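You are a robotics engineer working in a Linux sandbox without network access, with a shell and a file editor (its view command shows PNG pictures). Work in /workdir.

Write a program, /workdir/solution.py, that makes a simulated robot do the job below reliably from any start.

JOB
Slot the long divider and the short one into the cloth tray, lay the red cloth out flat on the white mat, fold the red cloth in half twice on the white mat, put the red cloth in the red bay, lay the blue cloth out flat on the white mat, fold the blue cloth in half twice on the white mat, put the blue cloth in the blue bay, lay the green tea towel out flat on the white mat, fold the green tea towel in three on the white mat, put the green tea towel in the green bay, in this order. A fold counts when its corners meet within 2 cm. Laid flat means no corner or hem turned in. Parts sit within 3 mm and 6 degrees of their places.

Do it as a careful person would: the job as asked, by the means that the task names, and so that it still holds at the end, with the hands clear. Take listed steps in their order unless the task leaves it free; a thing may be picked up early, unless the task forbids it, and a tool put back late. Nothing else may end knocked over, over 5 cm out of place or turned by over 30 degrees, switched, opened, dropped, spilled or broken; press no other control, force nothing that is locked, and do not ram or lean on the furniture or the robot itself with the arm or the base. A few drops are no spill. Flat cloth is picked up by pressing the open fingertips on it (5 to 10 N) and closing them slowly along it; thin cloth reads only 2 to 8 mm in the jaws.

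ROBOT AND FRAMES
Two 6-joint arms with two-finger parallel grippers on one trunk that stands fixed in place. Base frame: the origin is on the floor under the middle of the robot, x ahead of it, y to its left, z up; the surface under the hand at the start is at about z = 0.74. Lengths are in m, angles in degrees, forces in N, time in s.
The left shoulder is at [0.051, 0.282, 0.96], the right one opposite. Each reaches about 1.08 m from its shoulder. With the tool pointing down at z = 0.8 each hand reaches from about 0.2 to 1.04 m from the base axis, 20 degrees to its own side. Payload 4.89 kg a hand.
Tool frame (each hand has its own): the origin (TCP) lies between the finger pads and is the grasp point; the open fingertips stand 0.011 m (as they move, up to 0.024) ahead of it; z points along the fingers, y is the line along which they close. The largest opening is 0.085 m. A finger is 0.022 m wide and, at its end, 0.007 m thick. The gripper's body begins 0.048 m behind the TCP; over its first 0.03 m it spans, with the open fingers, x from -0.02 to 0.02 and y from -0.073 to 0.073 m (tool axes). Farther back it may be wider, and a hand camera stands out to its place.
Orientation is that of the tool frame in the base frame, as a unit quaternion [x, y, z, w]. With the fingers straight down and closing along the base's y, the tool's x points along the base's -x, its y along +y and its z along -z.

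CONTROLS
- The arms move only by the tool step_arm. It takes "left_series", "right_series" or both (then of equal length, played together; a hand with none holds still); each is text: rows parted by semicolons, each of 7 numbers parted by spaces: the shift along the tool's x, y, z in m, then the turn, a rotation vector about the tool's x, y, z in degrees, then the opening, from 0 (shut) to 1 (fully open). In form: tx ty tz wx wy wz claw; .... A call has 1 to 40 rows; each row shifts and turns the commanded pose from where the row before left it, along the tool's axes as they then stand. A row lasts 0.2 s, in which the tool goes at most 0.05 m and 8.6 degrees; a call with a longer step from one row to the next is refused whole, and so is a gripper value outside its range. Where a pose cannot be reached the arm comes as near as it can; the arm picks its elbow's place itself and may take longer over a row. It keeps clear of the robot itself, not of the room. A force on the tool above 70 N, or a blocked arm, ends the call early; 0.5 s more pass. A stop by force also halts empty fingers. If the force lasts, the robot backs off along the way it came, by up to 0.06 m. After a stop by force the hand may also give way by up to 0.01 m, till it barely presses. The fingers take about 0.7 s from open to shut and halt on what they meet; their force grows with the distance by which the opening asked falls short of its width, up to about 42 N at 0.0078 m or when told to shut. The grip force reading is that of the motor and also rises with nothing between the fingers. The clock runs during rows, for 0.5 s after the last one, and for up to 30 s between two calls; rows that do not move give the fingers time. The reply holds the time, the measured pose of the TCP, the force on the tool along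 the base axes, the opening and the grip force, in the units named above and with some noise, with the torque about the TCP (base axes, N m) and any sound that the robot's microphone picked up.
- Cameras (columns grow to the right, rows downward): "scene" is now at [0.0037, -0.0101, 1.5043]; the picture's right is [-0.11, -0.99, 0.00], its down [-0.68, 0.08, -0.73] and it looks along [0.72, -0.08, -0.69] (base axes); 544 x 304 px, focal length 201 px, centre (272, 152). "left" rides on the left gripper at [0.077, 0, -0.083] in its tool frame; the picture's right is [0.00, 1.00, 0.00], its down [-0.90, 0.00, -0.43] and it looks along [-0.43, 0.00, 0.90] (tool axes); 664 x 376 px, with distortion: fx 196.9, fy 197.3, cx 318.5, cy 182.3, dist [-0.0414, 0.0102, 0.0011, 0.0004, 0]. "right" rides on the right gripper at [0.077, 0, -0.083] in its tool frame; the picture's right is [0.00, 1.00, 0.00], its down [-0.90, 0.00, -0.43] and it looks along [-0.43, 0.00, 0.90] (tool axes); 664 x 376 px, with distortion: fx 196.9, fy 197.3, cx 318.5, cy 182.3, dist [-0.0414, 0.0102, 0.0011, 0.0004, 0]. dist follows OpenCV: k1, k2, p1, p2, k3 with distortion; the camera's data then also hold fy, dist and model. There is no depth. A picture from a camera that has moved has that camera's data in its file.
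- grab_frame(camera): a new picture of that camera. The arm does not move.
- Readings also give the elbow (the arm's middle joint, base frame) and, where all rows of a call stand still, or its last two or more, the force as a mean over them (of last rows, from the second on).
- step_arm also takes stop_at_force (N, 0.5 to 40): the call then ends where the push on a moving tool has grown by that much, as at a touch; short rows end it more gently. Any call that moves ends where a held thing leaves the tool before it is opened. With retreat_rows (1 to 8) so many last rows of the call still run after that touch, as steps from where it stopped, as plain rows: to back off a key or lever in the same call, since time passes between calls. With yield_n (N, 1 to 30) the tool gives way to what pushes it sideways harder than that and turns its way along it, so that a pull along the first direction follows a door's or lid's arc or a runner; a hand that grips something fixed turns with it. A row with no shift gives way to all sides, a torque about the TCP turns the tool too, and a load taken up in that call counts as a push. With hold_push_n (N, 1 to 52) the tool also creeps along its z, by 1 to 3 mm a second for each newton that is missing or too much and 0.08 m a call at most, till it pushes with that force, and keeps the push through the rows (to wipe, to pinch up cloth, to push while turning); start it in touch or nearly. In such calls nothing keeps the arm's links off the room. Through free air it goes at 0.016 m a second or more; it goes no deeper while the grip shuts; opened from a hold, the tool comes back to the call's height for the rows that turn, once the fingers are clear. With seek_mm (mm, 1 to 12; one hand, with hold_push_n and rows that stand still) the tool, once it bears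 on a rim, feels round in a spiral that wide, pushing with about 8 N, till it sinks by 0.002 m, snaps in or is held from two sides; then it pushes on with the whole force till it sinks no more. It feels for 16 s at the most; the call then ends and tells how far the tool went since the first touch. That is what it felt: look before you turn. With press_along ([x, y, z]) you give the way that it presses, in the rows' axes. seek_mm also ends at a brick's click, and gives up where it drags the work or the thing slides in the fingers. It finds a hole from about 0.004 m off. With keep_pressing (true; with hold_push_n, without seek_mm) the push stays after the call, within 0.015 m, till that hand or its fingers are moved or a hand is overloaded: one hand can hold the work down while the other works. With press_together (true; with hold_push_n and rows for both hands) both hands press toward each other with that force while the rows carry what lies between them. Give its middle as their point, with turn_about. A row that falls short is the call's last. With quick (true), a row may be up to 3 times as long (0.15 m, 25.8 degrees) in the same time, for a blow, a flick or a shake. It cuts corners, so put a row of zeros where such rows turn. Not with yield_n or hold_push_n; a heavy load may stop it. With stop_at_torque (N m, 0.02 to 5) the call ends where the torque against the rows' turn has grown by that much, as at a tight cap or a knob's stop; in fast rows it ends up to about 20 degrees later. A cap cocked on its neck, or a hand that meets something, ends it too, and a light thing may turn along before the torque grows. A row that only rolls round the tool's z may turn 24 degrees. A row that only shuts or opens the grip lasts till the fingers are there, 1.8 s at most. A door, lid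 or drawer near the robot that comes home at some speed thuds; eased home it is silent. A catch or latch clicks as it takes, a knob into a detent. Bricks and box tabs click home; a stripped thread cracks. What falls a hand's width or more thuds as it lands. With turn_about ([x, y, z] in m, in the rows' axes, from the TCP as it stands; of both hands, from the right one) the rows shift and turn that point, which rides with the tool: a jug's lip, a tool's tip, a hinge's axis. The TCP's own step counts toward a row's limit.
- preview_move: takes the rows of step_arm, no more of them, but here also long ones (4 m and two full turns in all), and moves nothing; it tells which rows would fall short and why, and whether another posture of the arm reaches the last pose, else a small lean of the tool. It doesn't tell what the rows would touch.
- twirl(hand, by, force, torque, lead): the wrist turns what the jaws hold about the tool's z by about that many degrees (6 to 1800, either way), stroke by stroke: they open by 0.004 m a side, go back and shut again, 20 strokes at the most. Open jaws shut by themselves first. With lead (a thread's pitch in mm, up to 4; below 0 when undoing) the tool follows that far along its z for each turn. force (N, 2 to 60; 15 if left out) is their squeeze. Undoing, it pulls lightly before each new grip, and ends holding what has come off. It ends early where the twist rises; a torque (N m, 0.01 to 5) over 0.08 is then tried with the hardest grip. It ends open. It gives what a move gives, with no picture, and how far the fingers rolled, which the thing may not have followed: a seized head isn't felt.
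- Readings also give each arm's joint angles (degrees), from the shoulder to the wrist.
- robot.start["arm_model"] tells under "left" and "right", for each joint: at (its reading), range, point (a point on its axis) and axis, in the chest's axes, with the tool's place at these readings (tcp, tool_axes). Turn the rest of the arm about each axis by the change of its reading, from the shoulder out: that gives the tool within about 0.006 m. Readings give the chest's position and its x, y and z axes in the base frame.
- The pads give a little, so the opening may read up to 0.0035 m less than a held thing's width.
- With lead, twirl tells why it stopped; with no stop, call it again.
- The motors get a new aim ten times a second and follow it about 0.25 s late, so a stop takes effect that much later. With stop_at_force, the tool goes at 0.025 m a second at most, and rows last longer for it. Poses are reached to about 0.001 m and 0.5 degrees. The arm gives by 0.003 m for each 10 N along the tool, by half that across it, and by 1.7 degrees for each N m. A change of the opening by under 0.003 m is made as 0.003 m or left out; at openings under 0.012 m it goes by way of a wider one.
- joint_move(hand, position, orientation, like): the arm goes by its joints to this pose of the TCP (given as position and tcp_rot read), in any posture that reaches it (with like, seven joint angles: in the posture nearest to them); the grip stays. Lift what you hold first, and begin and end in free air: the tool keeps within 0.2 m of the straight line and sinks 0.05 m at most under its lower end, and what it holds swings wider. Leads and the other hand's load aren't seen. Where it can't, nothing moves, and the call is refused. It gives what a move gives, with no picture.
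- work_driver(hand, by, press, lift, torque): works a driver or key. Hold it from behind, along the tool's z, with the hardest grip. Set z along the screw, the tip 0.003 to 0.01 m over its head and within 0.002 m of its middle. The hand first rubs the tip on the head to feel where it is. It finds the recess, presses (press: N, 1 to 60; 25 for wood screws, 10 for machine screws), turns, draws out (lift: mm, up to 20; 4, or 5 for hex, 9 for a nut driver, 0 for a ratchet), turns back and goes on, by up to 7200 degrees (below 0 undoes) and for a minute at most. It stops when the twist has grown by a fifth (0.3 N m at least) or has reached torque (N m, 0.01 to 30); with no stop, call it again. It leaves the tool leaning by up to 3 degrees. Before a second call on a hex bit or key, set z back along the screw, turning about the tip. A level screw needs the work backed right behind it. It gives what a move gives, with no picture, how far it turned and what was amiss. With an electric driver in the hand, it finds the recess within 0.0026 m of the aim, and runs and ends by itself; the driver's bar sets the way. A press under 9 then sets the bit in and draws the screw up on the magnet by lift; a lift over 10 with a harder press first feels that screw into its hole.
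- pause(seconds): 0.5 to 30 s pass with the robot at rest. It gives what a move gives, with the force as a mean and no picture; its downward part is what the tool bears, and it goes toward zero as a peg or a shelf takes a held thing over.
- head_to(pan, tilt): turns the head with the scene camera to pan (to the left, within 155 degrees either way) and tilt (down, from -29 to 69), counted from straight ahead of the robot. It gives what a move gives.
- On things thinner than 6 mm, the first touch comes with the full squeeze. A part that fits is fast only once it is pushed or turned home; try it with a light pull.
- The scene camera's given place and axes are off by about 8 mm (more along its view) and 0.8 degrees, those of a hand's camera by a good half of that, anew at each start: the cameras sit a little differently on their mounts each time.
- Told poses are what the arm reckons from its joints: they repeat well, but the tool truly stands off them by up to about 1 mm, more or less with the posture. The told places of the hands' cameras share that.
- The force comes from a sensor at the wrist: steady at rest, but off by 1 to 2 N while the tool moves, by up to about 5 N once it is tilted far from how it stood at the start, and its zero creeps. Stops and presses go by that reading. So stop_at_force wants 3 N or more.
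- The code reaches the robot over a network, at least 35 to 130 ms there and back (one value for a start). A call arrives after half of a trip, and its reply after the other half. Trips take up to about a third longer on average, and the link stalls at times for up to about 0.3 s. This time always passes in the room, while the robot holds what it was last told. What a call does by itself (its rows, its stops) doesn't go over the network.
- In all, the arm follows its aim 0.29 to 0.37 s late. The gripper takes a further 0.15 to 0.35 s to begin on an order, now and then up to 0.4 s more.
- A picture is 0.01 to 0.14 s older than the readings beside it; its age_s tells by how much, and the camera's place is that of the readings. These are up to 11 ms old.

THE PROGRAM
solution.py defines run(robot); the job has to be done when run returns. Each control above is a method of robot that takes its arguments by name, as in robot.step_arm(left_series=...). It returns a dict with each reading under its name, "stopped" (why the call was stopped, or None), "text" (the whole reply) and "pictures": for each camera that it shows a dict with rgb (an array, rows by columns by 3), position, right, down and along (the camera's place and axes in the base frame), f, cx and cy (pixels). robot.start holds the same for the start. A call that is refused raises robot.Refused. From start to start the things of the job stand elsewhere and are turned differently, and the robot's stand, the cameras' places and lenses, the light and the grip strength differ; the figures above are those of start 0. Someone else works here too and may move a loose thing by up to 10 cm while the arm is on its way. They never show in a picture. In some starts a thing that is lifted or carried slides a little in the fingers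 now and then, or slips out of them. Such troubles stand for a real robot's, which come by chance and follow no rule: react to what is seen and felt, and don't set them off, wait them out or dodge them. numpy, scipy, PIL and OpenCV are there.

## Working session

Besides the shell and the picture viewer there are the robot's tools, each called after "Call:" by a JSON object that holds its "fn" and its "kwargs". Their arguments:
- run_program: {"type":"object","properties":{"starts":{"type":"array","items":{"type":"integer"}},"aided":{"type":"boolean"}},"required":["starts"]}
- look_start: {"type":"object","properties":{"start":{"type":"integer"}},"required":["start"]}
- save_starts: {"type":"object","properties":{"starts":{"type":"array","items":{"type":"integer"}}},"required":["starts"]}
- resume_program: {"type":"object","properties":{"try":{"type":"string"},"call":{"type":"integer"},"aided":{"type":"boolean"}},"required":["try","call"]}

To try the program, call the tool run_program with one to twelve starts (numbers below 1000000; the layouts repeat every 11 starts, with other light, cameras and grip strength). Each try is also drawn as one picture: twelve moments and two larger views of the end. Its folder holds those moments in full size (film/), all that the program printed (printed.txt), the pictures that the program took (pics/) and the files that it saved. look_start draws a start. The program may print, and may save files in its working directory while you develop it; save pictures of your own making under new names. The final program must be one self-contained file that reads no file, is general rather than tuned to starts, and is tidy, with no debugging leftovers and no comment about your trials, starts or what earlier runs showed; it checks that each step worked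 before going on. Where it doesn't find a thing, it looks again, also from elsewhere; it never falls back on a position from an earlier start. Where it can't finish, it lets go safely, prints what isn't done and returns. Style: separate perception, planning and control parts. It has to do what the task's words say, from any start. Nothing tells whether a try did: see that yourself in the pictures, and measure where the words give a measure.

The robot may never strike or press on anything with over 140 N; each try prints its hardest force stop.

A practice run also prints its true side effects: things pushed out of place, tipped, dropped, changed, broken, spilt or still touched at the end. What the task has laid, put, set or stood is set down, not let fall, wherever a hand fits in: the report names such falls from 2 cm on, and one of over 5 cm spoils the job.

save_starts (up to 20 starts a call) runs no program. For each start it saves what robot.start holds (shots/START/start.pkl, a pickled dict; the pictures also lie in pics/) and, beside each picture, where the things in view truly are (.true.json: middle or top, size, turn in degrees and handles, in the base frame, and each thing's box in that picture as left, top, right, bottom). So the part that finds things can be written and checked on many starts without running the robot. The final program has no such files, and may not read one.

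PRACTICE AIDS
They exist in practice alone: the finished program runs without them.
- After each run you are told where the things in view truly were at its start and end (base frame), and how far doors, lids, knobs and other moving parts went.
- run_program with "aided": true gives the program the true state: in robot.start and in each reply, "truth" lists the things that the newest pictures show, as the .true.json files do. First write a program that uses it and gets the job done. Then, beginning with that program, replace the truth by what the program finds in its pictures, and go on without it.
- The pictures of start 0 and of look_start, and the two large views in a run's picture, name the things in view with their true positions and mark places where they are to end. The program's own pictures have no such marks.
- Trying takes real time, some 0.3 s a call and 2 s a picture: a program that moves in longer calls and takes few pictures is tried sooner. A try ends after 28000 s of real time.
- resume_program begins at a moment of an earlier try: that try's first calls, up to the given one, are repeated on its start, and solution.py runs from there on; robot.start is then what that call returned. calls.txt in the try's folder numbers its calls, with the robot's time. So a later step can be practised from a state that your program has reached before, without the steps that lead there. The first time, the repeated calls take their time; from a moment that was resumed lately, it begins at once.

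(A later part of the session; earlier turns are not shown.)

```bash
cd /workdir; cat dev/p5_cloth.py
```

```text
PIN_PRESS, COMB_PIN_PRESS, COMB_PRESS, SLIDE_PRESS = 14.0, 8.0, -3.0, 6.0      # below 0 the fingertips stay off the table
THICKEST = 0.02                                                                 # what reads more in the jaws is no cloth
# What so many layers read in the jaws: with less, one has been missed, and with more, a hem is rolled up.
READINGS = {1: (0.0011, 0.0028), 2: (0.0022, 0.0034), 3: (0.00285, 0.0048), 4: (0.0034, 0.0056)}


class ClothHands:
    """What the hands do with cloth: pinch it, take it along a course, comb it and slide it."""

    def __init__(self, hands, mover):
        self.hands, self.mover = hands, mover

    def holding(self, sides, least=0.0006, most=THICKEST):
        return all(least < self.hands.opening(side) < most for side in sides)

    def close_along(self, spots, push, pinch, outward):
        """The rows with which hands that touch the cloth press on it and close along it.

        The press is eased before the last squeeze, which could otherwise drive the cloth into the mat.
        """
        rows, claws = {}, np.linspace(pinch.claw, 0.1, max(3, int(pinch.claw / 0.08)))
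        for side, pose in spots.items():
            sway = 0.0013 * unit(pose.R[:, 0] * [1, 1, 0])
            rises = np.diff(finger_reach(claws)) * abs(pose.R[2, 2])
            closing = [(at_height(-outward * pinch.slide / len(rises), rise), claw) for rise, claw in zip(rises, claws[1:])]
            closing += [(0 * UP, 0.1)] * 2
            rows[side] = [((push[side] - pinch.press) / ARM_STIFFNESS * UP, pinch.claw), (0 * UP, pinch.claw)]
            rows[side] += [(shift + sway * (-1) ** k, claw) for k, (shift, claw) in enumerate(closing)]
            rows[side] += [((pinch.press - 0.5) / ARM_STIFFNESS * UP - sway * (len(closing) % 2), 0.0), (0 * UP, 0.0)]
        return rows

    def pinch(self, move, pin=None):
        """Pinches up the hold of a move, while another hand may press down at pin; True if each hand then holds cloth."""
        spots, pinch = move.rig.spots, move.hold.pinch
        push = self.mover.touch({**spots, **(pin or {})}, pinch.claw)
        for side in pin or ():
            self.hands.nudge({side: [((push[side] - PIN_PRESS) / ARM_STIFFNESS * UP, pinch.claw)]})
        self.hands.nudge(self.close_along(spots, push, pinch, move.hold.outward))
        return self.holding(spots)

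    def let_go(self, sides, claw=0.6):
        away = {side: self.hands.pose(side).backed(0.06) for side in sides}
        self.hands.move(claws(sides, claw), dict(rows=1), away)

    def follow(self, path, speed):
        """Takes the hands along a path; goes on with one hand if the other loses its hold. False if both have."""
        hands, first = self.hands, next(iter(path[0]))
        for _ in range(3):
            stopped = hands.move(*[dict(poses, speed=speed) for poses in path])
            if not any(self.holding([side]) for side in path[0]):
                return False
            if not stopped:
                break
            path = path[nearest_leg([poses[first].p for poses in path], hands.pose(first).p):]
        return True

    def stretch(self, move, widest):
        """Draws the hands apart till the hem between them is taut; returns the Rig as it then is."""
        hands = self.hands
        taut = hands.move(dict(widest.poses(move.course.rise[-1]), speed=0.02), stop_at_force=3)
        return move.rig.widened(length((hands.pose("left").p - hands.pose("right").p)[:2]) - 0.004 * bool(taut))

    def lift_and_lay(self, move, widest):
        """Lifts a cloth, stretches it and lays it down; returns where it was let go and whether a hand held
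        several layers, or None if it did not come up."""
        hands, rig, course = self.hands, move.rig, move.course
        if not (self.pinch(move) and self.follow(rig.path(course.rise), 0.18)):
            return self.let_go(rig.spots)
        layered = max(hands.opening(side) for side in rig.spots) > ONE_PLY
        if widest.span > rig.span + 0.004 and self.holding(rig.spots):
            rig = self.stretch(move, widest)
        self.follow(rig.path(course.fall) or move.rig.path(course.fall), 0.15)
        places = [hands.pose(side).p[:2] for side in rig.spots]
        self.let_go(rig.spots)
        return places, layered

    def part(self, move, pin):
        """Takes a cloth along a course while the other hand presses down at pin."""
        if self.pinch(move, pin):
            self.follow(move.rig.path(move.course.rise + move.course.fall), 0.12)
        self.let_go([*move.rig.spots, *pin], 0.4)

    def scoop(self, move, layers, surplus):
        """Shuts the jaws on an end that juts out over the table's edge; returns whether they read its layers, or at most surplus more."""
        hands, sides = self.hands, list(move.approach[0])
        if len(sides) == 1:
            self.mover.rest(other_side(*sides))
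        self.mover.go(move.approach[0], **claws(sides, SCOOP_CLAW))
        hands.move(*move.approach[1:-1], dict(move.approach[-1], speed=0.1), dict(rows=1))
        if any(length(hands.pose(side).p - pose.p) > 0.004 for side, pose in move.approach[-1].items()):
            return False
        narrowed, stroked, shut = move.stroke
        legs = [dict(poses, speed=0.05) for poses in move.scoop] + [dict(narrowed, **claws(sides, STROKE_CLAW), rows=6)]
        for side in sides[::-1] if length(stroked["right"].p - narrowed["right"].p) > 0.001 else ():     # one holds, the other strokes
            legs += [{side + "_claw": STROKE_CLAW, other_side(side) + "_claw": 0.0}, dict(rows=6), {side: stroked[side], "speed": 0.03}, {}]
        hands.move(*legs, dict(shut, **claws(sides, 0.0), rows=2), dict(rows=4))
        return self.holding(sides, READINGS[layers][0], READINGS[layers][1] + surplus)

    def take_end(self, move, layers, surplus):
        """Scoops up an end and carries it to where its landing begins; False if it was not well caught or has slipped out."""
        hands, sides = self.hands, list(move.approach[0])
        if not self.scoop(move, layers, surplus):
            hands.move(claws(sides, SLIP_CLAW), {side: hands.pose(side).shifted([-0.04, 0, 0]) for side in sides}, move.approach[0])
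        elif self.follow(move.course, 0.12):
            return True
        else:
            hands.move(claws(sides, SLIP_CLAW), {side: hands.pose(side).raised(0.06) for side in sides})
        return False

    def land(self, move):
        """Lays the end that is held down and slips the fingers off it."""
        self.follow(move.landing, 0.12)
        self.hands.move(dict(rows=1), claws(move.slip[0], SLIP_CLAW), dict(rows=1), dict(move.slip[0], speed=0.07), move.slip[1])

    def comb(self, comb):
        hands, push = self.hands, self.mover.touch(comb.spots, COMB_CLAW)
        count, rows = int(length(comb.stroke) / 0.008), {}
        for side in comb.spots:
            press, stroke = (COMB_PRESS, comb.stroke) if side == comb.sweeper else (COMB_PIN_PRESS, 0 * UP)
            rows[side] = [(shift, COMB_CLAW) for shift in [(push[side] - press) / ARM_STIFFNESS * UP, 0 * UP] + [stroke / count] * count]
        hands.nudge(rows, stop_at_force=25)
        hands.move({side: hands.pose(side).backed(0.06) for side in comb.spots})

    def slide(self, slide):
        hands, sides = self.hands, list(slide.path[0])
        self.mover.touch(slide.path[0], 1.0)
        legs = [{side: Pose(at_height(pose.p, hands.pose(side).p[2]), pose.R) for side, pose in poses.items()} for poses in slide.path[1:]]
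        hands.move(*[dict(poses, speed=0.1) for poses in legs], dict(rows=1), hold_push_n=SLIDE_PRESS)
        hands.move({side: hands.pose(side).raised(0.06) for side in sides})

    def fish(self, side, above, goal):
        """Feels down from a pose for cloth at an unknown height, pinches it up and lowers it at goal."""
        hands = self.hands
        self.mover.rest(other_side(side))
        self.mover.go({side: above}, **{side + "_claw": STACK_PINCH.claw})
        hands.move({side: above.raised(TABLE_Z - above.p[2])}, stop_at_force=4)
        hands.nudge(self.close_along({side: above}, {side: 4.0}, STACK_PINCH, np.zeros(2)))
        if self.holding([side]):
            way = [above.raised(0.2), goal.raised(above.p[2] + 0.2 - goal.p[2]), goal]
            self.follow([{side: self.mover.reach.lean(side, pose) or pose} for pose in way], 0.12)
        self.let_go([side], STACK_PINCH.claw)


ROUNDS = 70     # how often a cloth is looked at and handled to spread it before it is given up


class ClothHandler:
    """Spreads, folds and stows the cloths, looking after each step at what came of it."""

    def __init__(self, hands, mover, bench, tray):
        self.hands, self.mover, self.bench, self.tray = hands, mover, bench, tray
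        self.reach, self.work = mover.reach, ClothHands(hands, mover)
        self.planner, self.edge = ClothPlanner(self.reach, bench), EdgePlanner(self.reach, bench)
        self.chance = np.random.default_rng(0)
        self.waiting = list(CLOTHS)     # the cloths that are not yet in their bays
        self.expected = None            # where the cloth in work should lie
        self.pictures = []
        self.rounds = 0
        self.leeway = 0.0               # added to the tolerances of folds; it grows each time a cloth is begun anew

    def view(self, at):
        """Takes a picture with each hand from over this place."""
        goal = {}
        for side, aside in zip(SIDES, (0.135, -0.135)):
            for pull in (0.0, 0.06, 0.12, 0.2):
                place = at + [0, aside] + pull * unit(self.reach.arms[side].base[:2] - at)
                goal[side] = self.reach.lean(side, Pose(at_height(place, self.bench.mat_z + 0.29), tool_down(0)))
                if goal[side] and length(yaw_and_tilt(goal[side].R)[1]) < 25:
                    break
        self.mover.go({s: pose or self.reach.rest_pose(s) for s, pose in goal.items()}, settle=True, left_claw=1, right_claw=1)
        self.pictures = [self.hands.look(side) for side in SIDES]

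    def height_of(self, layers):
        return self.bench.mat_z + 0.002 + LAYER * layers

    def outline_of(self, cloth, near, layers=1):
        """The outline of a cloth outside the tray in the newest pictures, or None."""
        to_tray = self.tray.pose.inverse()
        return find_outline(self.pictures, cloth.colour, near, self.height_of(layers),
                            lambda points: abs(to_tray @ points)[..., :2].max(axis=-1) < TRAY_HALF + 0.003)

    def find(self, cloth, layers=1):
        """The outline of a cloth, looked for where it is expected, then round the mat, and at last in the tray."""
        places = [self.bench.mat + shift for shift in ([0, 0.32], [0, 0], [0, 0.5], [0.18, 0.15])]
        for at in places if self.expected is None else [self.expected] + places:
            for _ in range(3):
                self.view(at)
                outline = self.outline_of(cloth, at, layers)
                if outline is None or (outline.whole and length(outline.centre - at) < 0.13):
                    break
                at = np.maximum(outline.centre, [self.bench.edge_x + 0.08, -np.inf])
            if outline:
                self.expected = np.maximum(outline.centre, [self.bench.edge_x + 0.08, -np.inf])
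                return outline
        self.fetch_from_tray(cloth)
        raise Setback(f"the {cloth.name} was not found")

    def in_the_way(self, cloth, outline, other):
        """Whether another cloth lies where this one is worked, or touches it and so may be caught in it."""
        inside = abs(self.bench.local(other.points) - self.bench.local(self.planner.place_for(cloth))) < np.flip(cloth.size) / 2
        touching = min(length(point - outline.nearest(point)) for point in other.points[::4]) < 0.008
        return touching or inside.all(axis=1).any()

    def make_room(self, cloth, outline, others):
        """Takes another cloth that is in the way off to the left; returns whether there was one."""
        for name, other in others.items():
            park = self.bench.mat + [-0.04, 0.33 if name == self.waiting[1].name and len(others) > 1 else 0.44]
            plan = self.in_the_way(cloth, outline, other) and self.planner.parting(outline, other, park)
            if plan:
                self.work.part(*plan)
                return True
        return False

    def spread(self, cloth):
        """Lays a cloth out flat on the mat; returns its outline."""
        spreading, partings = Spreading(self.planner, cloth, self.chance), 0
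        while self.rounds < ROUNDS:
            self.rounds += 1
            outline = self.find(cloth)
            others = {c.name: seen for c in self.waiting if c is not cloth and (seen := self.outline_of(c, outline.centre))}
            if spreading.set_down and self.make_room(cloth, outline, others):
                partings += 1
                if partings > 3:
                    raise Impasse(f"the {cloth.name} is caught in another cloth and does not come free")
                continue
            step = spreading.next_step(outline, [self.tray, *others.values()])
            if step is None:
                return outline
            if isinstance(step, Comb):
                self.work.comb(step)
                continue
            if isinstance(step, Slide):
                self.work.slide(step)
            elif isinstance(step, Turnover):
                self.turn_over(cloth, outline, step.facing)
            elif laid := self.work.lift_and_lay(step, self.planner.widest(step, cloth.size[0] - 0.02)):
                spreading.lifted(*laid)
                partings = 0
            else:
                spreading.missed += step.hold.places
                continue
            self.expected = self.planner.place_for(cloth)
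        raise Setback(f"the {cloth.name} does not come to lie flat")

    def draw_in(self, cloth, outline, shape):
        """Slides a cloth that hangs over the table's edge back on to the mat; returns its outline."""
        if outline.points[:, 0].min() < self.bench.edge_x:
            corners = outline.quad()
            if slide := self.planner.sliding(outline.centre, corners, [Step(outline.centre + [0.06, 0], 0.0)], shape.layers):
                self.work.slide(slide)
                self.expected = slide.end
                return self.find(cloth, shape.layers)
        return outline

    def present(self, cloth, outline, shape, facing, more=0.0, beyond=0.0):
        """Slides a cloth till the side that faces this way juts out over the table's edge; returns its corners or None."""
        corners, area, jut = facing_first(outline.quad(), facing), outline.area, shape.jut + more
        depths = side_lengths(corners)[[3, 1]]
        for attempt in range(5):
            if abs(self.bench.edge_x - corners[:2, 0] - jut).max() < 0.002 * (1 + min(shape.layers, 3)) + 0.0007 * attempt:
                return as_scooped(self.pictures, cloth.colour, corners, self.height_of(shape.layers))
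            slide = self.planner.presenting(corners, shape, jut, beyond * (attempt == 0))
            if slide is None:
                break
            self.work.slide(slide)
            self.expected = slide.end
            outline = self.find(cloth, shape.layers)
            if abs(outline.area / area - 0.98) > 0.1:
                break
            corners = undrooped(outline.quad(), depths)
        return None

    def turn_over(self, cloth, outline, facing):
        """Takes a cloth by the faces of one hem and lays it out anew."""
        corners = self.present(cloth, outline, cloth.flat, facing, 0.004)
        move = corners is not None and self.edge.turning_over(corners, self.planner.place_for(cloth))
        if move and self.work.take_end(move, 1, 0.01):
            self.work.land(move)

    def drifts(self, cloth, corners, layers):
        """How far the far corners, left and right, have been pulled along in a fold; each hand looks at the one before it."""
        self.hands.wait(0.5)
        return np.array([corner_near([self.hands.look(side)], cloth.colour, corners, k, self.height_of(layers), beside_shut_jaws)
                         - corners[k] for side, k in zip(SIDES, (3, 2))])

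    def fold_once(self, cloth, outline, before, fold):
        """Makes one fold in a cloth that has the shape before; returns its outline."""
        facing = end_to_fold(outline) if fold.facing is None else heading(fold.facing)
        for attempt in range(4):
            corners = self.present(cloth, outline, before, facing, 0.0015 * attempt, 0.03 * (attempt % 2))
            move = corners is not None and self.edge.folding_over(corners, fold.bare, STROKE * (before.layers == 1))
            if not move:
                break
            if self.work.take_end(move, before.layers, self.leeway + 0.0007 * attempt):
                self.work.land(move if fold.bare > 0.05 else self.edge.following(move, self.drifts(cloth, corners, before.layers)))
            self.expected = corners[2:].mean(axis=0) - [(0.12 + fold.bare) / 2, 0]
            outline = self.draw_in(cloth, self.find(cloth, fold.shape.layers), before)
            if fold.shape.fits(outline, self.leeway):
                return outline
            if not before.fits(outline, self.leeway + 0.004):
                break
            facing = heading(0 if fold.facing is None and attempt == 1 else 180)
        raise Setback(f"a fold of the {cloth.name} went amiss")

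    def fold(self, cloth, outline):
        """Folds a flat cloth; a square's four corners come to lie far right. Returns its outline."""
        shape = cloth.flat
        for fold in cloth.folds:
            outline, shape = self.fold_once(cloth, outline, shape, fold), fold.shape
        return outline

    def look_into_bay(self, cloth):
        """The outline of what lies of a cloth in and round its bay, seen from straight above, or None."""
        bay = self.tray.bay(cloth.colour)
        self.pictures = self.mover.look_at("right", bay.p, [0, 20, -20, 45, -45], distance=0.3, steepness=88)
        return self.pictures and find_outline(self.pictures, cloth.colour, bay.p, bay.p[2] + 0.006)

    def fetch_from_tray(self, cloth):
        """Takes a cloth that lies in or on the tray back to the mat."""
        self.mover.rest("left")
        outline = self.look_into_bay(cloth)
        if outline and outline.area > 1.6 * np.prod(LABEL_SIZE):
            above = self.planner.over_tray(outline, self.tray.pose)
            if above is None:
                raise Impasse(f"the {cloth.name} lies badly in the tray and cannot be reached")
            self.expected = self.bench.mat
            self.work.fish("right", above, Pose(at_height(self.bench.mat, self.bench.mat_z + 0.06), above.R))

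    def stow(self, cloth, outline):
        """Puts a folded cloth into its bay; a square is held near its corners, so that these stay together."""
        facing, aside, draws = (heading(0), 0.025, {0: 0.008, -90: 0.008}) if cloth.square else (heading(-90), 0.0, {90: 0.065, -90: 0.022})
        shape = cloth.folded
        for attempt in range(4):
            corners = self.present(cloth, outline, shape, facing, 0.004 * attempt)
            if corners is None:
                break
            self.mover.rest("left")
            self.tray.look([c.colour for c in self.waiting])
            move = self.edge.into_bay(corners, aside, self.tray.bay(cloth.colour), draws)
            if move is None:
                raise Setback(f"the {cloth.colour} bay is out of reach")
            if self.work.take_end(move, shape.layers, self.leeway + 0.0015 * attempt):
                self.work.land(move)
                stowed = self.look_into_bay(cloth)
                if stowed and lies_in_bay(stowed, cloth, self.tray.bay(cloth.colour), self.leeway):
                    return
                self.fetch_from_tray(cloth)
                break
            outline, facing = self.draw_in(cloth, self.find(cloth, shape.layers), shape), heading(180)
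            if not shape.fits(outline, self.leeway + 0.004):
                break
        raise Setback(f"the {cloth.name} did not come to lie folded in its bay")

    def put_away(self, cloth):
        """Spreads, folds and stows one cloth, beginning anew where a step goes amiss."""
        self.expected, self.rounds, troubles = None, 0, []
        while self.rounds < ROUNDS and len(troubles) < 10:
            self.leeway = min(0.001 * len(troubles), 0.005)
            try:
                self.stow(cloth, self.fold(cloth, self.spread(cloth)))
                return self.waiting.remove(cloth)
            except Impasse:
                raise
            except Setback as setback:
                troubles.append(setback)
                self.regroup()
        raise troubles[-1]

    def regroup(self):
        low = [side for side in SIDES if self.hands.pose(side).p[2] < TABLE_Z + 0.12 or self.hands.claw[side] < 0.1]
        if low:
            self.work.let_go(low)
```

```bash
cd /workdir; cat dev/p3d_strategy.py
```

```text
# --- Spreading -----------------------------------------------------------------------

NEARLY_FLAT, FLAT = 0.78, 0.93      # shares of a cloth's area that its outline covers
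HEM_DRAWS = {0: 0.0, 25: 0.7, -25: 0.7, -90: 0.9, 90: 1.0, 180: 1.0}
CORNER_DRAWS = {-90: 0.0, -60: 0.3, -120: 0.3, 90: 0.5, 0: 0.8}


@dataclass
class Turnover:
    """A cloth is taken by the faces of the hem that looks this way, and is laid out upside down."""
    facing: np.ndarray


class Spreading:
    """Chooses, round by round, what is done next to a cloth that does not yet lie flat in its place."""

    def __init__(self, planner, cloth, chance):
        self.planner, self.cloth, self.chance = planner, cloth, chance
        self.history = []       # how open the cloth lay in each round
        self.stale = 0          # rounds since it last lay more open
        self.set_down = []      # where the hands last let go of it
        self.missed = []        # where pinches have caught nothing since then
        self.layered = False    # whether a hand then held several layers
        self.remedies = 0       # how many remedies were tried on its flaws since they last grew less
        self.flawed = np.inf    # the summed depth of those flaws
        self.shifts = 0

    def lifted(self, places, layered):
        self.set_down, self.layered = places, layered
        self.missed, self.remedies, self.flawed, self.shifts = [], 0, np.inf, 0

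    def next_step(self, outline, others):
        """A Move, Turnover, Comb or Slide, or None if the cloth lies flat on the mat; others are the things to keep clear of."""
        cloth, planner, openness = self.cloth, self.planner, self.cloth.openness(outline)
        self.stale = 0 if openness > max(self.history[-3:], default=0.0) + 0.03 else self.stale + 1
        self.history.append(openness)
        corners = outline.quad()
        askew, centre = planner.askew(corners, cloth), planner.place_for(cloth)
        if openness < NEARLY_FLAT:
            return self.lift(outline, others)
        if abs(askew) > 30 and not cloth.square:
            return planner.shifting(corners, centre, askew) or self.lift(outline, others)
        leeway = np.interp(sum(past > FLAT - 0.03 for past in self.history), [10, 28], [0, 0.005])
        flaws = find_flaws(outline, cloth.size, leeway)
        if flaws or openness < FLAT - 4 * leeway:
            return self.remedy(outline, flaws) or self.lift(outline, others)
        if planner.bench.on_mat(outline.points, 0.002 + 0.003 * self.shifts).all():
            return None
        self.shifts += 1
        return self.shifts < 4 and planner.shifting(corners, centre, askew) or self.lift(outline, others)

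    def remedy(self, outline, flaws):
        """The next way to undo the deepest flaw that pinches no new crease into the cloth, or None."""
        flawed = sum(flaw.depth for flaw in flaws)
        if flawed < self.flawed - 0.012:
            self.remedies, self.flawed = 0, flawed
        for remedy in (self.turnover, self.overhang, self.turnover, self.comb, self.turnover)[self.remedies:] if flaws else ():
            self.remedies += 1
            if step := remedy(outline, sorted(flaws, key=lambda flaw: -flaw.depth)):
                return step
        return None

    def turnover(self, outline, flaws):
        """The Turnover by the soundest hem that lets the deepest flaw trail over the table's edge, or None."""
        corners, options = outline.quad(), []
        for side, end in zip(corners, np.roll(corners, -1, axis=0)):
            facing = -left_of(unit(end - side))
            spin = abs(wrap(bearing(facing) - 180))
            leads = [unit(flaw.at - outline.centre) @ facing for flaw in flaws]
            held = max(flaw.depth * (lead > 0.3) for flaw, lead in zip(flaws, leads))
            if leads[0] < -0.3 and held < 0.026 and (self.cloth.square or spin < 115):
                options.append((held / 0.015 + spin / 180, Turnover(facing)))
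        return min(options, key=lambda option: option[0])[1] if options else None

    def overhang(self, outline, flaws):
        return self.planner.overhanging(outline.quad(), self.cloth, flaws[0])

    def comb(self, outline, flaws):
        return self.planner.combing(outline, flaws[0])

    def holds(self, outline, others):
        """The holds worth trying; the longer the cloth has not opened, the more chance has a say in their promise."""
        cloth, openness = self.cloth, self.history[-1]
        heaped = openness < 0.33 or not self.planner.bench.on_mat(outline.centre, 0.02)
        pinch = DEEP_PINCH if len(self.missed) > 1 else HEM_PINCH
        if self.layered and self.stale and not self.missed and self.chance.random() < 0.5:
            pinch = TOP_PINCH
        holds = corner_holds(outline, cloth, 1.0 if heaped else 0.02 * (1 + self.stale * (openness < NEARLY_FLAT)))
        holds += hem_holds(outline, cloth, pinch) if self.set_down or not heaped else []
        for hold in holds:
            def among(places):
                return [any(length(place - other) < 0.04 for other in places) for place in hold.places]

            hold.promise *= 0.15 ** all(among(self.set_down)) * 0.5 ** sum(among(self.missed))
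            room = min(length(place - other.nearest(place)) for place in hold.places for other in others)
            hold.promise *= np.interp(room, [0.0, 0.03, 0.055], [0.002, 0.02, 1.0])
            hold.promise *= 0.5 if openness > NEARLY_FLAT and hold.drop > cloth.size[1] else 1.0
            hold.promise *= np.exp(self.chance.normal(0, 0.1 + 0.1 * min(self.stale, 8)))
        return sorted(holds, key=lambda hold: -hold.promise)

    def courses(self, hold, outline):
        draws = HEM_DRAWS if hold.kind == "hem" else CORNER_DRAWS
        return list(self.planner.laying(hold, outline.centre, self.planner.place_for(self.cloth), draws))

    def lift(self, outline, others):
        """The Move that promises most for lifting the cloth and laying it out anew."""
        best, worth = None, 0.0
        for hold in self.holds(outline, others):
            if hold.promise <= worth:
                break
            move = self.planner.fit(hold, self.courses(hold, outline))
            if move and hold.promise * np.exp(-0.3 * move.cost) > worth:
                best, worth = move, hold.promise * np.exp(-0.3 * move.cost)
        if best is None:
            raise Setback(f"no hold on the {self.cloth.name} is within reach")
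        return best
```

```bash
cd /workdir; cat dev/p3c_moves.py
```

```text
# --- Moves with cloth ----------------------------------------------------------------

COMB_CLAW = 0.14        # fingertips that were quite shut would pick the cloth up


def nearest_leg(points, place):
    """The index of the point that comes next for something at this place on the way through the points."""
    misses = [length(place - a) + length(b - place) - length(b - a) for a, b in zip(points, points[1:])]
    return int(np.argmin(misses)) + 1 if misses and min(misses) < 0.01 else 0


@dataclass
class Step:
    """Where the hands that hold a cloth are: their middle, the fingertips' height and how far they have turned."""
    middle: np.ndarray
    z: float
    spin: float = 0.0


@dataclass
class Course:
    """The steps up to where a cloth hangs and the steps down from there."""
    cost: float
    rise: list
    fall: list


@dataclass
class Move:
    """A hold with the poses in which the hands pinch it and the course along which they take it."""
    hold: Hold
    rig: "Rig"
    course: Course
    cost: float


@dataclass
class Comb:
    """One hand holds a cloth down while the other one's shut fingertips sweep along the stroke, just above the table."""
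    spots: dict
    sweeper: str
    stroke: np.ndarray


@dataclass
class Slide:
    """One or both hands press on a cloth with open fingers and take it through these poses, till its middle is at end."""
    path: list
    end: np.ndarray


class Rig:
    """The hands that hold a cloth, moved as one."""

    def __init__(self, reach, spots):
        self.reach, self.spots = reach, spots
        self.middle = np.mean([pose.p[:2] for pose in spots.values()], axis=0)
        self.span = 2 * length(next(iter(spots.values())).p[:2] - self.middle)

    def widened(self, span):
        return Rig(self.reach, {side: spot.shifted(at_height(unit(spot.p[:2] - self.middle) * (span - self.span) / 2, 0))
                                for side, spot in self.spots.items()})

    def attitude(self, side, step):
        return turn(UP, step.spin) @ self.spots[side].R

    def poses(self, step):
        """The hands' poses, leant where they must be, or None if the arms cannot take them."""
        poses = {}
        for side, spot in self.spots.items():
            xy = step.middle + turn(UP, step.spin)[:2, :2] @ (spot.p[:2] - self.middle)
            pose = Pose(at_height(xy, step.z), self.attitude(side, step))
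            for _ in range(2):
                pose = pose and self.reach.lean(side, Pose(at_height(xy, step.z + touch_height(pose.R)), pose.R), 0.008)
            if pose is None:
                return None
            poses[side] = pose
        return poses if len(poses) == 1 or self.reach.apart(poses) > 0.018 else None

    def path(self, steps):
        """The poses for a list of steps, or None if one cannot be taken or a wrist would overturn."""
        path, last = [], None
        for step in steps:
            poses = self.poses(step)
            if poses is None:
                return None
            rolls = np.array([self.reach.arms[s].posture(p).wrist_roll for s, p in poses.items()])
            if last is not None and abs(rolls - last).max() > 120:
                return None
            path.append(poses)
            last = rolls
        return path


def carried(start, goal, z, spin):
    """Steps at one height from one place to another while turning."""
    count = max(2, int(abs(spin) / 20) + 1, int(length(goal - start) / 0.08) + 1)
    return [Step(start + (goal - start) * k / count, z, spin * k / count) for k in range(1, count + 1)]


class ClothPlanner:
    """Chooses how the hands pinch a hold and along which course they take it."""

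    def __init__(self, reach, bench):
        self.reach, self.bench = reach, bench

    def place_for(self, cloth):
        """Where on the mat a cloth is best worked: drawn to the left where the left arm would else have far to go."""
        room = (self.bench.mat_size[1] - cloth.size[0]) / 2 - 0.008
        return self.bench.mat + np.clip(-0.15 - self.bench.mat[1], 0, room) * heading(self.bench.yaw + 90)[:2]

    def pinch_poses(self, side, place, hold):
        """(cost, pose, posture) for pinching up the ridge of a hold at one of its places, the best first."""
        found, z = [], self.bench.height_at(place)
        for skew, flip, pitch in itertools.product((0, 12, -12, 24, -24), (0, 180), (0, 10, -10, 20, -20, 30, -30, 40, -40)):
            R = tool_down(bearing(hold.ridge) + skew + flip, pitch)
            pose = Pose(at_height(place, z + touch_height(R, hold.pinch.claw)), R)
            if self.reach.fits(side, pose) and self.reach.fits(side, pose.backed(0.05)):
                posture = self.reach.arms[side].posture(pose)
                found.append(((skew / 25) ** 2 + (pitch / 35) ** 2 + (posture.wrist_roll / 400) ** 2, pose, posture))
        return sorted(found, key=lambda option: option[0])

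    def pinch_choices(self, hold, sides):
        """(cost, poses, wrist rolls) for the given hands at the places of a hold, the best first."""
        places = dict(zip(sides, hold.places))
        options = [self.pinch_poses(side, place, hold)[:36] for side, place in places.items()]
        choices = []
        for both in itertools.product(*options):
            if len(both) == 1 or gap_between(both[0][2], both[1][2]) > 0.025:
                choices.append((sum(o[0] for o in both), dict(zip(places, (o[1] for o in both))),
                                np.array([o[2].wrist_roll for o in both])))
        return sorted(choices, key=lambda choice: choice[0])

    def fit(self, hold, courses):
        """The cheapest Move along one of these courses, or None."""
        best = None
        for sides in itertools.permutations(SIDES, len(hold.places)):
            choices = self.pinch_choices(hold, sides)
            for course in sorted(courses, key=lambda course: course.cost):
                last = course.fall[-1]
                for pinch_cost, spots, _ in [c for c in choices if abs(c[2] + last.spin).max() < 175][:2]:
                    if best and course.cost + pinch_cost >= best.cost:
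                        break
                    rig = Rig(self.reach, spots)
                    path = rig.path(course.fall[::-1]) and rig.path(course.rise + course.fall)
                    if path:
                        leaning = max(p.angle_to(Pose(p.p, rig.attitude(s, last))) for s, p in path[-1].items())
                        total = course.cost + pinch_cost + (leaning / 50) ** 2
                        if best is None or total < best.cost:
                            best = Move(hold, rig, course, total)
        return best

    def widest(self, move, span):
        """The rig of a move widened as far towards this span as its course allows."""
        rigs = (move.rig.widened(trial) for trial in np.arange(span, move.rig.span, -0.025))
        return next((rig for rig in rigs if rig.path(move.course.rise[-1:] + move.course.fall)), move.rig)

    def laying(self, hold, body, centre, draws):
        """Courses that lift a cloth, turn it and draw it down round this centre; draws gives the cost of each bearing.

        Drawn away from the robot, it is pulled up over the table's edge, which strips open what is tucked under.
        """
        bench, z, hang, both = self.bench, self.bench.mat_z, hold.drop - 0.01, len(hold.places) == 2
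        top = z + hang + 0.03
        over = np.array([np.clip(body[0], bench.edge_x + 0.08, bench.mat[0]), body[1]])
        over = (over + hold.middle) / 2 if over[0] < hold.middle[0] else over
        rise = [Step(hold.middle + (over - hold.middle) * k ** 2, z + (top - z) * k) for k in (0.15, 0.4, 0.7, 1.0)]
        for (draw, cost), aside in itertools.product(draws.items(), (0.0, 0.04)):
            spin, ahead = wrap(bench.yaw + draw - bearing(hold.outward)), heading(bench.yaw + draw)[:2]
            stripped = both and abs(draw) <= 30
            end = centre + [0, aside] + ahead * (hold.drop / 2 - 0.018)
            start = end - ahead * ((end[0] - bench.edge_x + 0.06) / ahead[0] if stripped else hang + 0.07 * both)
            tray_side = min(start[1], end[1]) - 0.12 * abs(ahead[0])
            start, end = (place + [0, max(0.0, bench.mat[1] - 0.17 - tray_side)] for place in (start, end))
            down, run, knee = (0.07, 0.15, 0.08) if stripped else (-0.012, 0.03 + 0.07 * both, 0.028)
            fall = [Step(start, z + hang - down, spin)]
            fall += [Step(place, height, spin) for place, height in zip(np.linspace(start + ahead * run, end - 0.04 * ahead, 4),
                                                                        np.linspace(z + hang - knee, z + 0.022, 4))]
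            if abs(spin) < 150 or not both:
                yield Course(cost + 10 * aside + (spin / 150) ** 2, rise,
                             carried(over, start, top, spin) + fall + [Step(end, z + 0.009, spin)])

    def pressing_poses(self, side, place, yaws, tilts):
        """(cost, pose, posture) for nearly shut fingertips on a place, the best first; yaws gives the cost of each bearing."""
        found = []
        for (yaw, cost), tilt in itertools.product(yaws.items(), tilts):
            R = tilted(yaw, tilt)
            pose = Pose(at_height(place, self.bench.height_at(place) + touch_height(R, COMB_CLAW)), R)
            if self.reach.fits(side, pose) and self.reach.fits(side, pose.backed(0.05)):
                posture = self.reach.arms[side].posture(pose)
                found.append((cost + (length(tilt) / 25) ** 2 + (posture.wrist_roll / 300) ** 2, pose, posture))
        return sorted(found, key=lambda option: option[0])[:24]

    def combing(self, outline, flaw):
        """The Comb that sweeps outwards over a flaw, or None."""
        out, options = flaw.outward, []
        start = flaw.at - max(flaw.depth + 0.03, 0.07 * (flaw.kind == "hem")) * out
        stroke = at_height(np.maximum(flaw.at + (flaw.depth + 0.012) * out, [0, self.bench.mat[1] - 0.18]) - start, 0)
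        across = {bearing(out) + flip + skew: (skew / 40) ** 2 for flip in (90, -90) for skew in (0, 20, -20, 45, -45)}
        for (pinner, sweeper), away in itertools.product(itertools.permutations(SIDES), (0.16, 0.13, 0.1)):
            if outline.covers(start - (away + 0.015) * out):
                far = {side: unit(start - self.reach.arms[side].base[:2]) for side in SIDES}
                pins = self.pressing_poses(pinner, start - away * out, dict.fromkeys(range(0, 360, 45), 0.0),
                                           [0 * out, 18 * out, 30 * out, 20 * far[pinner], 35 * far[pinner]])
                sweeps = self.pressing_poses(sweeper, start, across, [0 * out, -15 * out, 15 * far[sweeper], 30 * far[sweeper]])
                options += [(0.4 * pin[0] + sweep[0], {pinner: pin[1], sweeper: sweep[1]}, sweeper) for sweep in sweeps
                            if self.reach.fits(sweeper, sweep[1].shifted(stroke))
                            for pin in pins if gap_between(pin[2], sweep[2]) > 0.025]
        for _, spots, sweeper in sorted(options, key=lambda option: option[0])[:200]:
            swept = [{**spots, sweeper: spots[sweeper].shifted(share * stroke)} for share in (0.5, 1.0)]
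            if all(self.reach.apart(poses) > 0.025 for poses in swept + [{s: pose.backed(0.06) for s, pose in swept[1].items()}]):
                return Comb(spots, sweeper, stroke)
        return None

    def tracks(self, side, steps, offset, attitudes):
        """(cost, poses, postures) for each attitude in which a hand can go through the steps, offset from their middle."""
        for cost, R in attitudes:
            poses = [Pose(at_height(step.middle, step.z + touch_height(R, 1.0)) + turn(UP, step.spin) @ offset, turn(UP, step.spin) @ R)
                     for step in steps]
            if all(self.reach.fits(side, pose) for pose in poses):
                postures = [self.reach.arms[side].posture(pose) for pose in poses]
                rolls = np.array([posture.wrist_roll for posture in postures])
                if abs(np.diff(rolls)).max() < 120:
                    yield cost + abs(rolls).max() / 600 + length((poses[0].p - self.reach.arms[side].base)[:2]), poses, postures

    def sliding(self, place, corners, steps, layers=1, along=None):
        """The Slide from a place through the steps, or None. The fingers open along the cloth or this bearing;
        a long cloth takes a hand on each half."""
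        sizes, z = side_lengths(corners), self.bench.height_at(place) + LAYER * (layers - 1)
        steps = [Step(step.middle, z, step.spin) for step in [Step(place, z)] + steps]
        either = along is None and np.ptp(sizes) < 0.05
        along = long_bearing(corners) if along is None else along
        if sizes.max() < 0.29:
            attitudes = [(abs(skew) / 20, tool_down(along + yaw + skew))
                         for yaw in ((90, -90, 0, 180) if either else (90, -90)) for skew in (0, 15, -15)]
            options = [(cost, {side: poses}) for side in SIDES for cost, poses, _ in self.tracks(side, steps, 0 * UP, attitudes)]
        else:
            attitudes = [((wrap(yaw, 180) / 100) ** 2 + (pitch / 35) ** 2, tool_down(along + yaw, pitch))
                         for yaw in range(0, 360, 30) for pitch in (0, 15, -15, 30, -30)]
            options = [(left[0] + right[0], {"left": left[1], "right": right[1]})
                       for offset in np.outer((0.1, -0.1), heading(along))
                       for left, right in itertools.product(self.tracks("left", steps, offset, attitudes),
                                                            self.tracks("right", steps, -offset, attitudes))
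                       if all(gap_between(*both) > 0.025 for both in zip(left[2][::-1], right[2][::-1]))]
        if not options:
            return None
        _, tracks = min(options, key=lambda option: option[0])
        return Slide([dict(zip(tracks, poses)) for poses in zip(*tracks.values())], steps[-1].middle)

    def askew(self, corners, cloth):
        """The least turn that squares a cloth with the mat, its long side along the mat's."""
        return wrap(self.bench.yaw + 90 - long_bearing(corners), 90 if cloth.square else 180)

    def free_of_tray(self, corners, place):
        """The place, drawn to the left till a cloth can turn there."""
        return np.maximum(place, [0, self.bench.mat[1] - 0.17 + length(corners[2] - corners[0]) / 2])

    def shifting(self, corners, centre, spin):
        """The Slide that takes a cloth to this centre while turning it, or None."""
        middle = corners.mean(axis=0)
        if abs(spin) < 25:
            return self.sliding(middle, corners, carried(middle, centre, 0.0, spin))
        free = self.free_of_tray(corners, centre)
        return self.sliding(middle, corners, carried(middle, free, 0.0, spin - np.clip(spin, -20, 20)) + [Step(centre, 0.0, spin)])

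    def overhanging(self, corners, cloth, flaw):
        """The Slide that takes a flaw out over the table's edge and back, or None; only a square cloth bears turning."""
        bench, middle = self.bench, corners.mean(axis=0)
        facing = wrap(bench.yaw + 180 - bearing(flaw.outward))
        spin = np.sign(facing) * max(0.0, abs(facing) - 20 * (flaw.kind == "corner")) * cloth.square
        if abs(facing - spin) > 60:
            return None
        place, spun = middle - 0.025 * flaw.outward, turn(UP, spin)[:2, :2]
        inside = bench.mat + [0.02, 0] + spun @ (place - middle)
        tip = spun @ (flaw.at - flaw.depth * flaw.outward - place)
        outside = np.array([max(bench.edge_x - 0.035 - tip[0], bench.edge_x + 0.055), inside[1]])
        last = spin + self.askew((corners - middle) @ spun.T, cloth)
        home = self.place_for(cloth) + turn(UP, last)[:2, :2] @ (place - middle)
        steps = carried(place, inside, 0.0, spin) + [Step(outside, 0.0, spin), Step(inside, 0.0, spin), Step(home, 0.0, last)]
        return self.sliding(place, corners, steps)

    def presenting(self, corners, shape, jut, beyond):
        """The Slide that brings the first side of a cloth out over the table's edge by jut, or None.

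        It may first go beyond that, so that a hem which has rolled under on the way falls open.
        """
        middle, half = corners.mean(axis=0), (corners[1] - corners[0]) / 2
        outward = corners[0] + half - middle
        least = wrap(self.bench.yaw + 180 - bearing(outward * length(outward) - left_of(half) * length(half)))
        back = 0.022 * shape.lopsided
        place, slides = middle - back * unit(outward), []
        goal = np.array([self.bench.edge_x - jut + length(outward) + back, middle[1]])
        if abs(least) > 45:
            goal = self.free_of_tray(corners, goal + [0, np.clip(-0.05 - middle[1], -0.04, 0.055) * (shape.layers == 2)])
        for spin in [least] + [least - 360 * np.sign(least)] * int(abs(least) > 135):
            turned = np.array([max(goal[0] + 0.035, place[0] - 0.03), goal[1]])
            steps = carried(place, turned, 0.0, spin - np.clip(spin, -25, 25)) if abs(spin) > 25 else []
            steps += [Step(goal - [beyond, 0], 0.0, spin)] * bool(beyond) + [Step(goal, 0.0, spin)]
            slides.append(self.sliding(place, corners, steps, shape.layers + shape.lopsided, bearing(half) if shape.lopsided else None))
        return next(filter(None, slides), None)

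    def parting(self, outline, other, park):
        """(Move, pin) for one hand to take another cloth off towards park while the other holds this one down, or None."""
        bench, grips, pins = self.bench, other.inner(0.02), outline.inner(0.018)
        gaps = np.array([length(place - outline.nearest(place)) for place in grips])
        place = grips[np.argmin(abs(gaps - 0.045) + 0.1 * np.linalg.norm(grips - outline.centre, axis=1))]
        away = unit(park - outline.nearest(place))
        goal = place + away * max(0.13, (park - place) @ away)
        hold = Hold("corner", (place,), -away, 0.1, CORNER_PINCH)
        course = Course(0.0, [Step(place + 0.06 * away, bench.mat_z + 0.06)],
                        carried(place + 0.06 * away, goal, bench.mat_z + 0.14, 0.0) + [Step(goal, bench.mat_z + 0.045)])
        for apart, side in itertools.product((0.13, 0.16, 0.2), SIDES):
            pin = pins[np.argmin(abs(np.linalg.norm(pins - place, axis=1) - apart) + 0.3 * (pins - place) @ away)]
            holding = self.pressing_poses(other_side(side), pin, dict.fromkeys(range(0, 360, 45), 0.0), [0 * away, 20 * away])
            for (_, spot, posture), (_, pose, held) in itertools.product(self.pinch_poses(side, place, hold)[:20], holding):
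                rig = Rig(self.reach, {side: spot})
                path = gap_between(posture, held) > 0.025 and rig.path(course.rise + course.fall)
                if path and all(self.reach.apart({**poses, other_side(side): pose}) > 0.02 for poses in path):
                    return Move(hold, rig, course, 0.0), {other_side(side): pose}
        return None

    def over_tray(self, outline, tray):
        """A pose of the right hand over that part of a cloth on the tray which lies farthest from walls and dividers, or None."""
        places = outline.inner(0.02)
        x, y, _ = (tray.inverse() @ np.c_[places, np.zeros(len(places))]).T
        free = np.minimum.reduce([abs(x), abs(np.maximum(abs(x), abs(y)) - TRAY_HALF), np.where(x < 0, abs(y), 1.0)])
        place = at_height(places[np.argmax(free)], tray.p[2] + 0.1)
        poses = [Pose(place, tilted(yaw, tilt)) for tilt in ((0, 0), (0, -12), (12, -12), (12, -24)) for yaw in (0, 45, -45, 90, -90)]
        return next((pose for pose in poses if all(self.reach.fits("right", pose.raised(up)) for up in (0.0, -0.08))), None)
```

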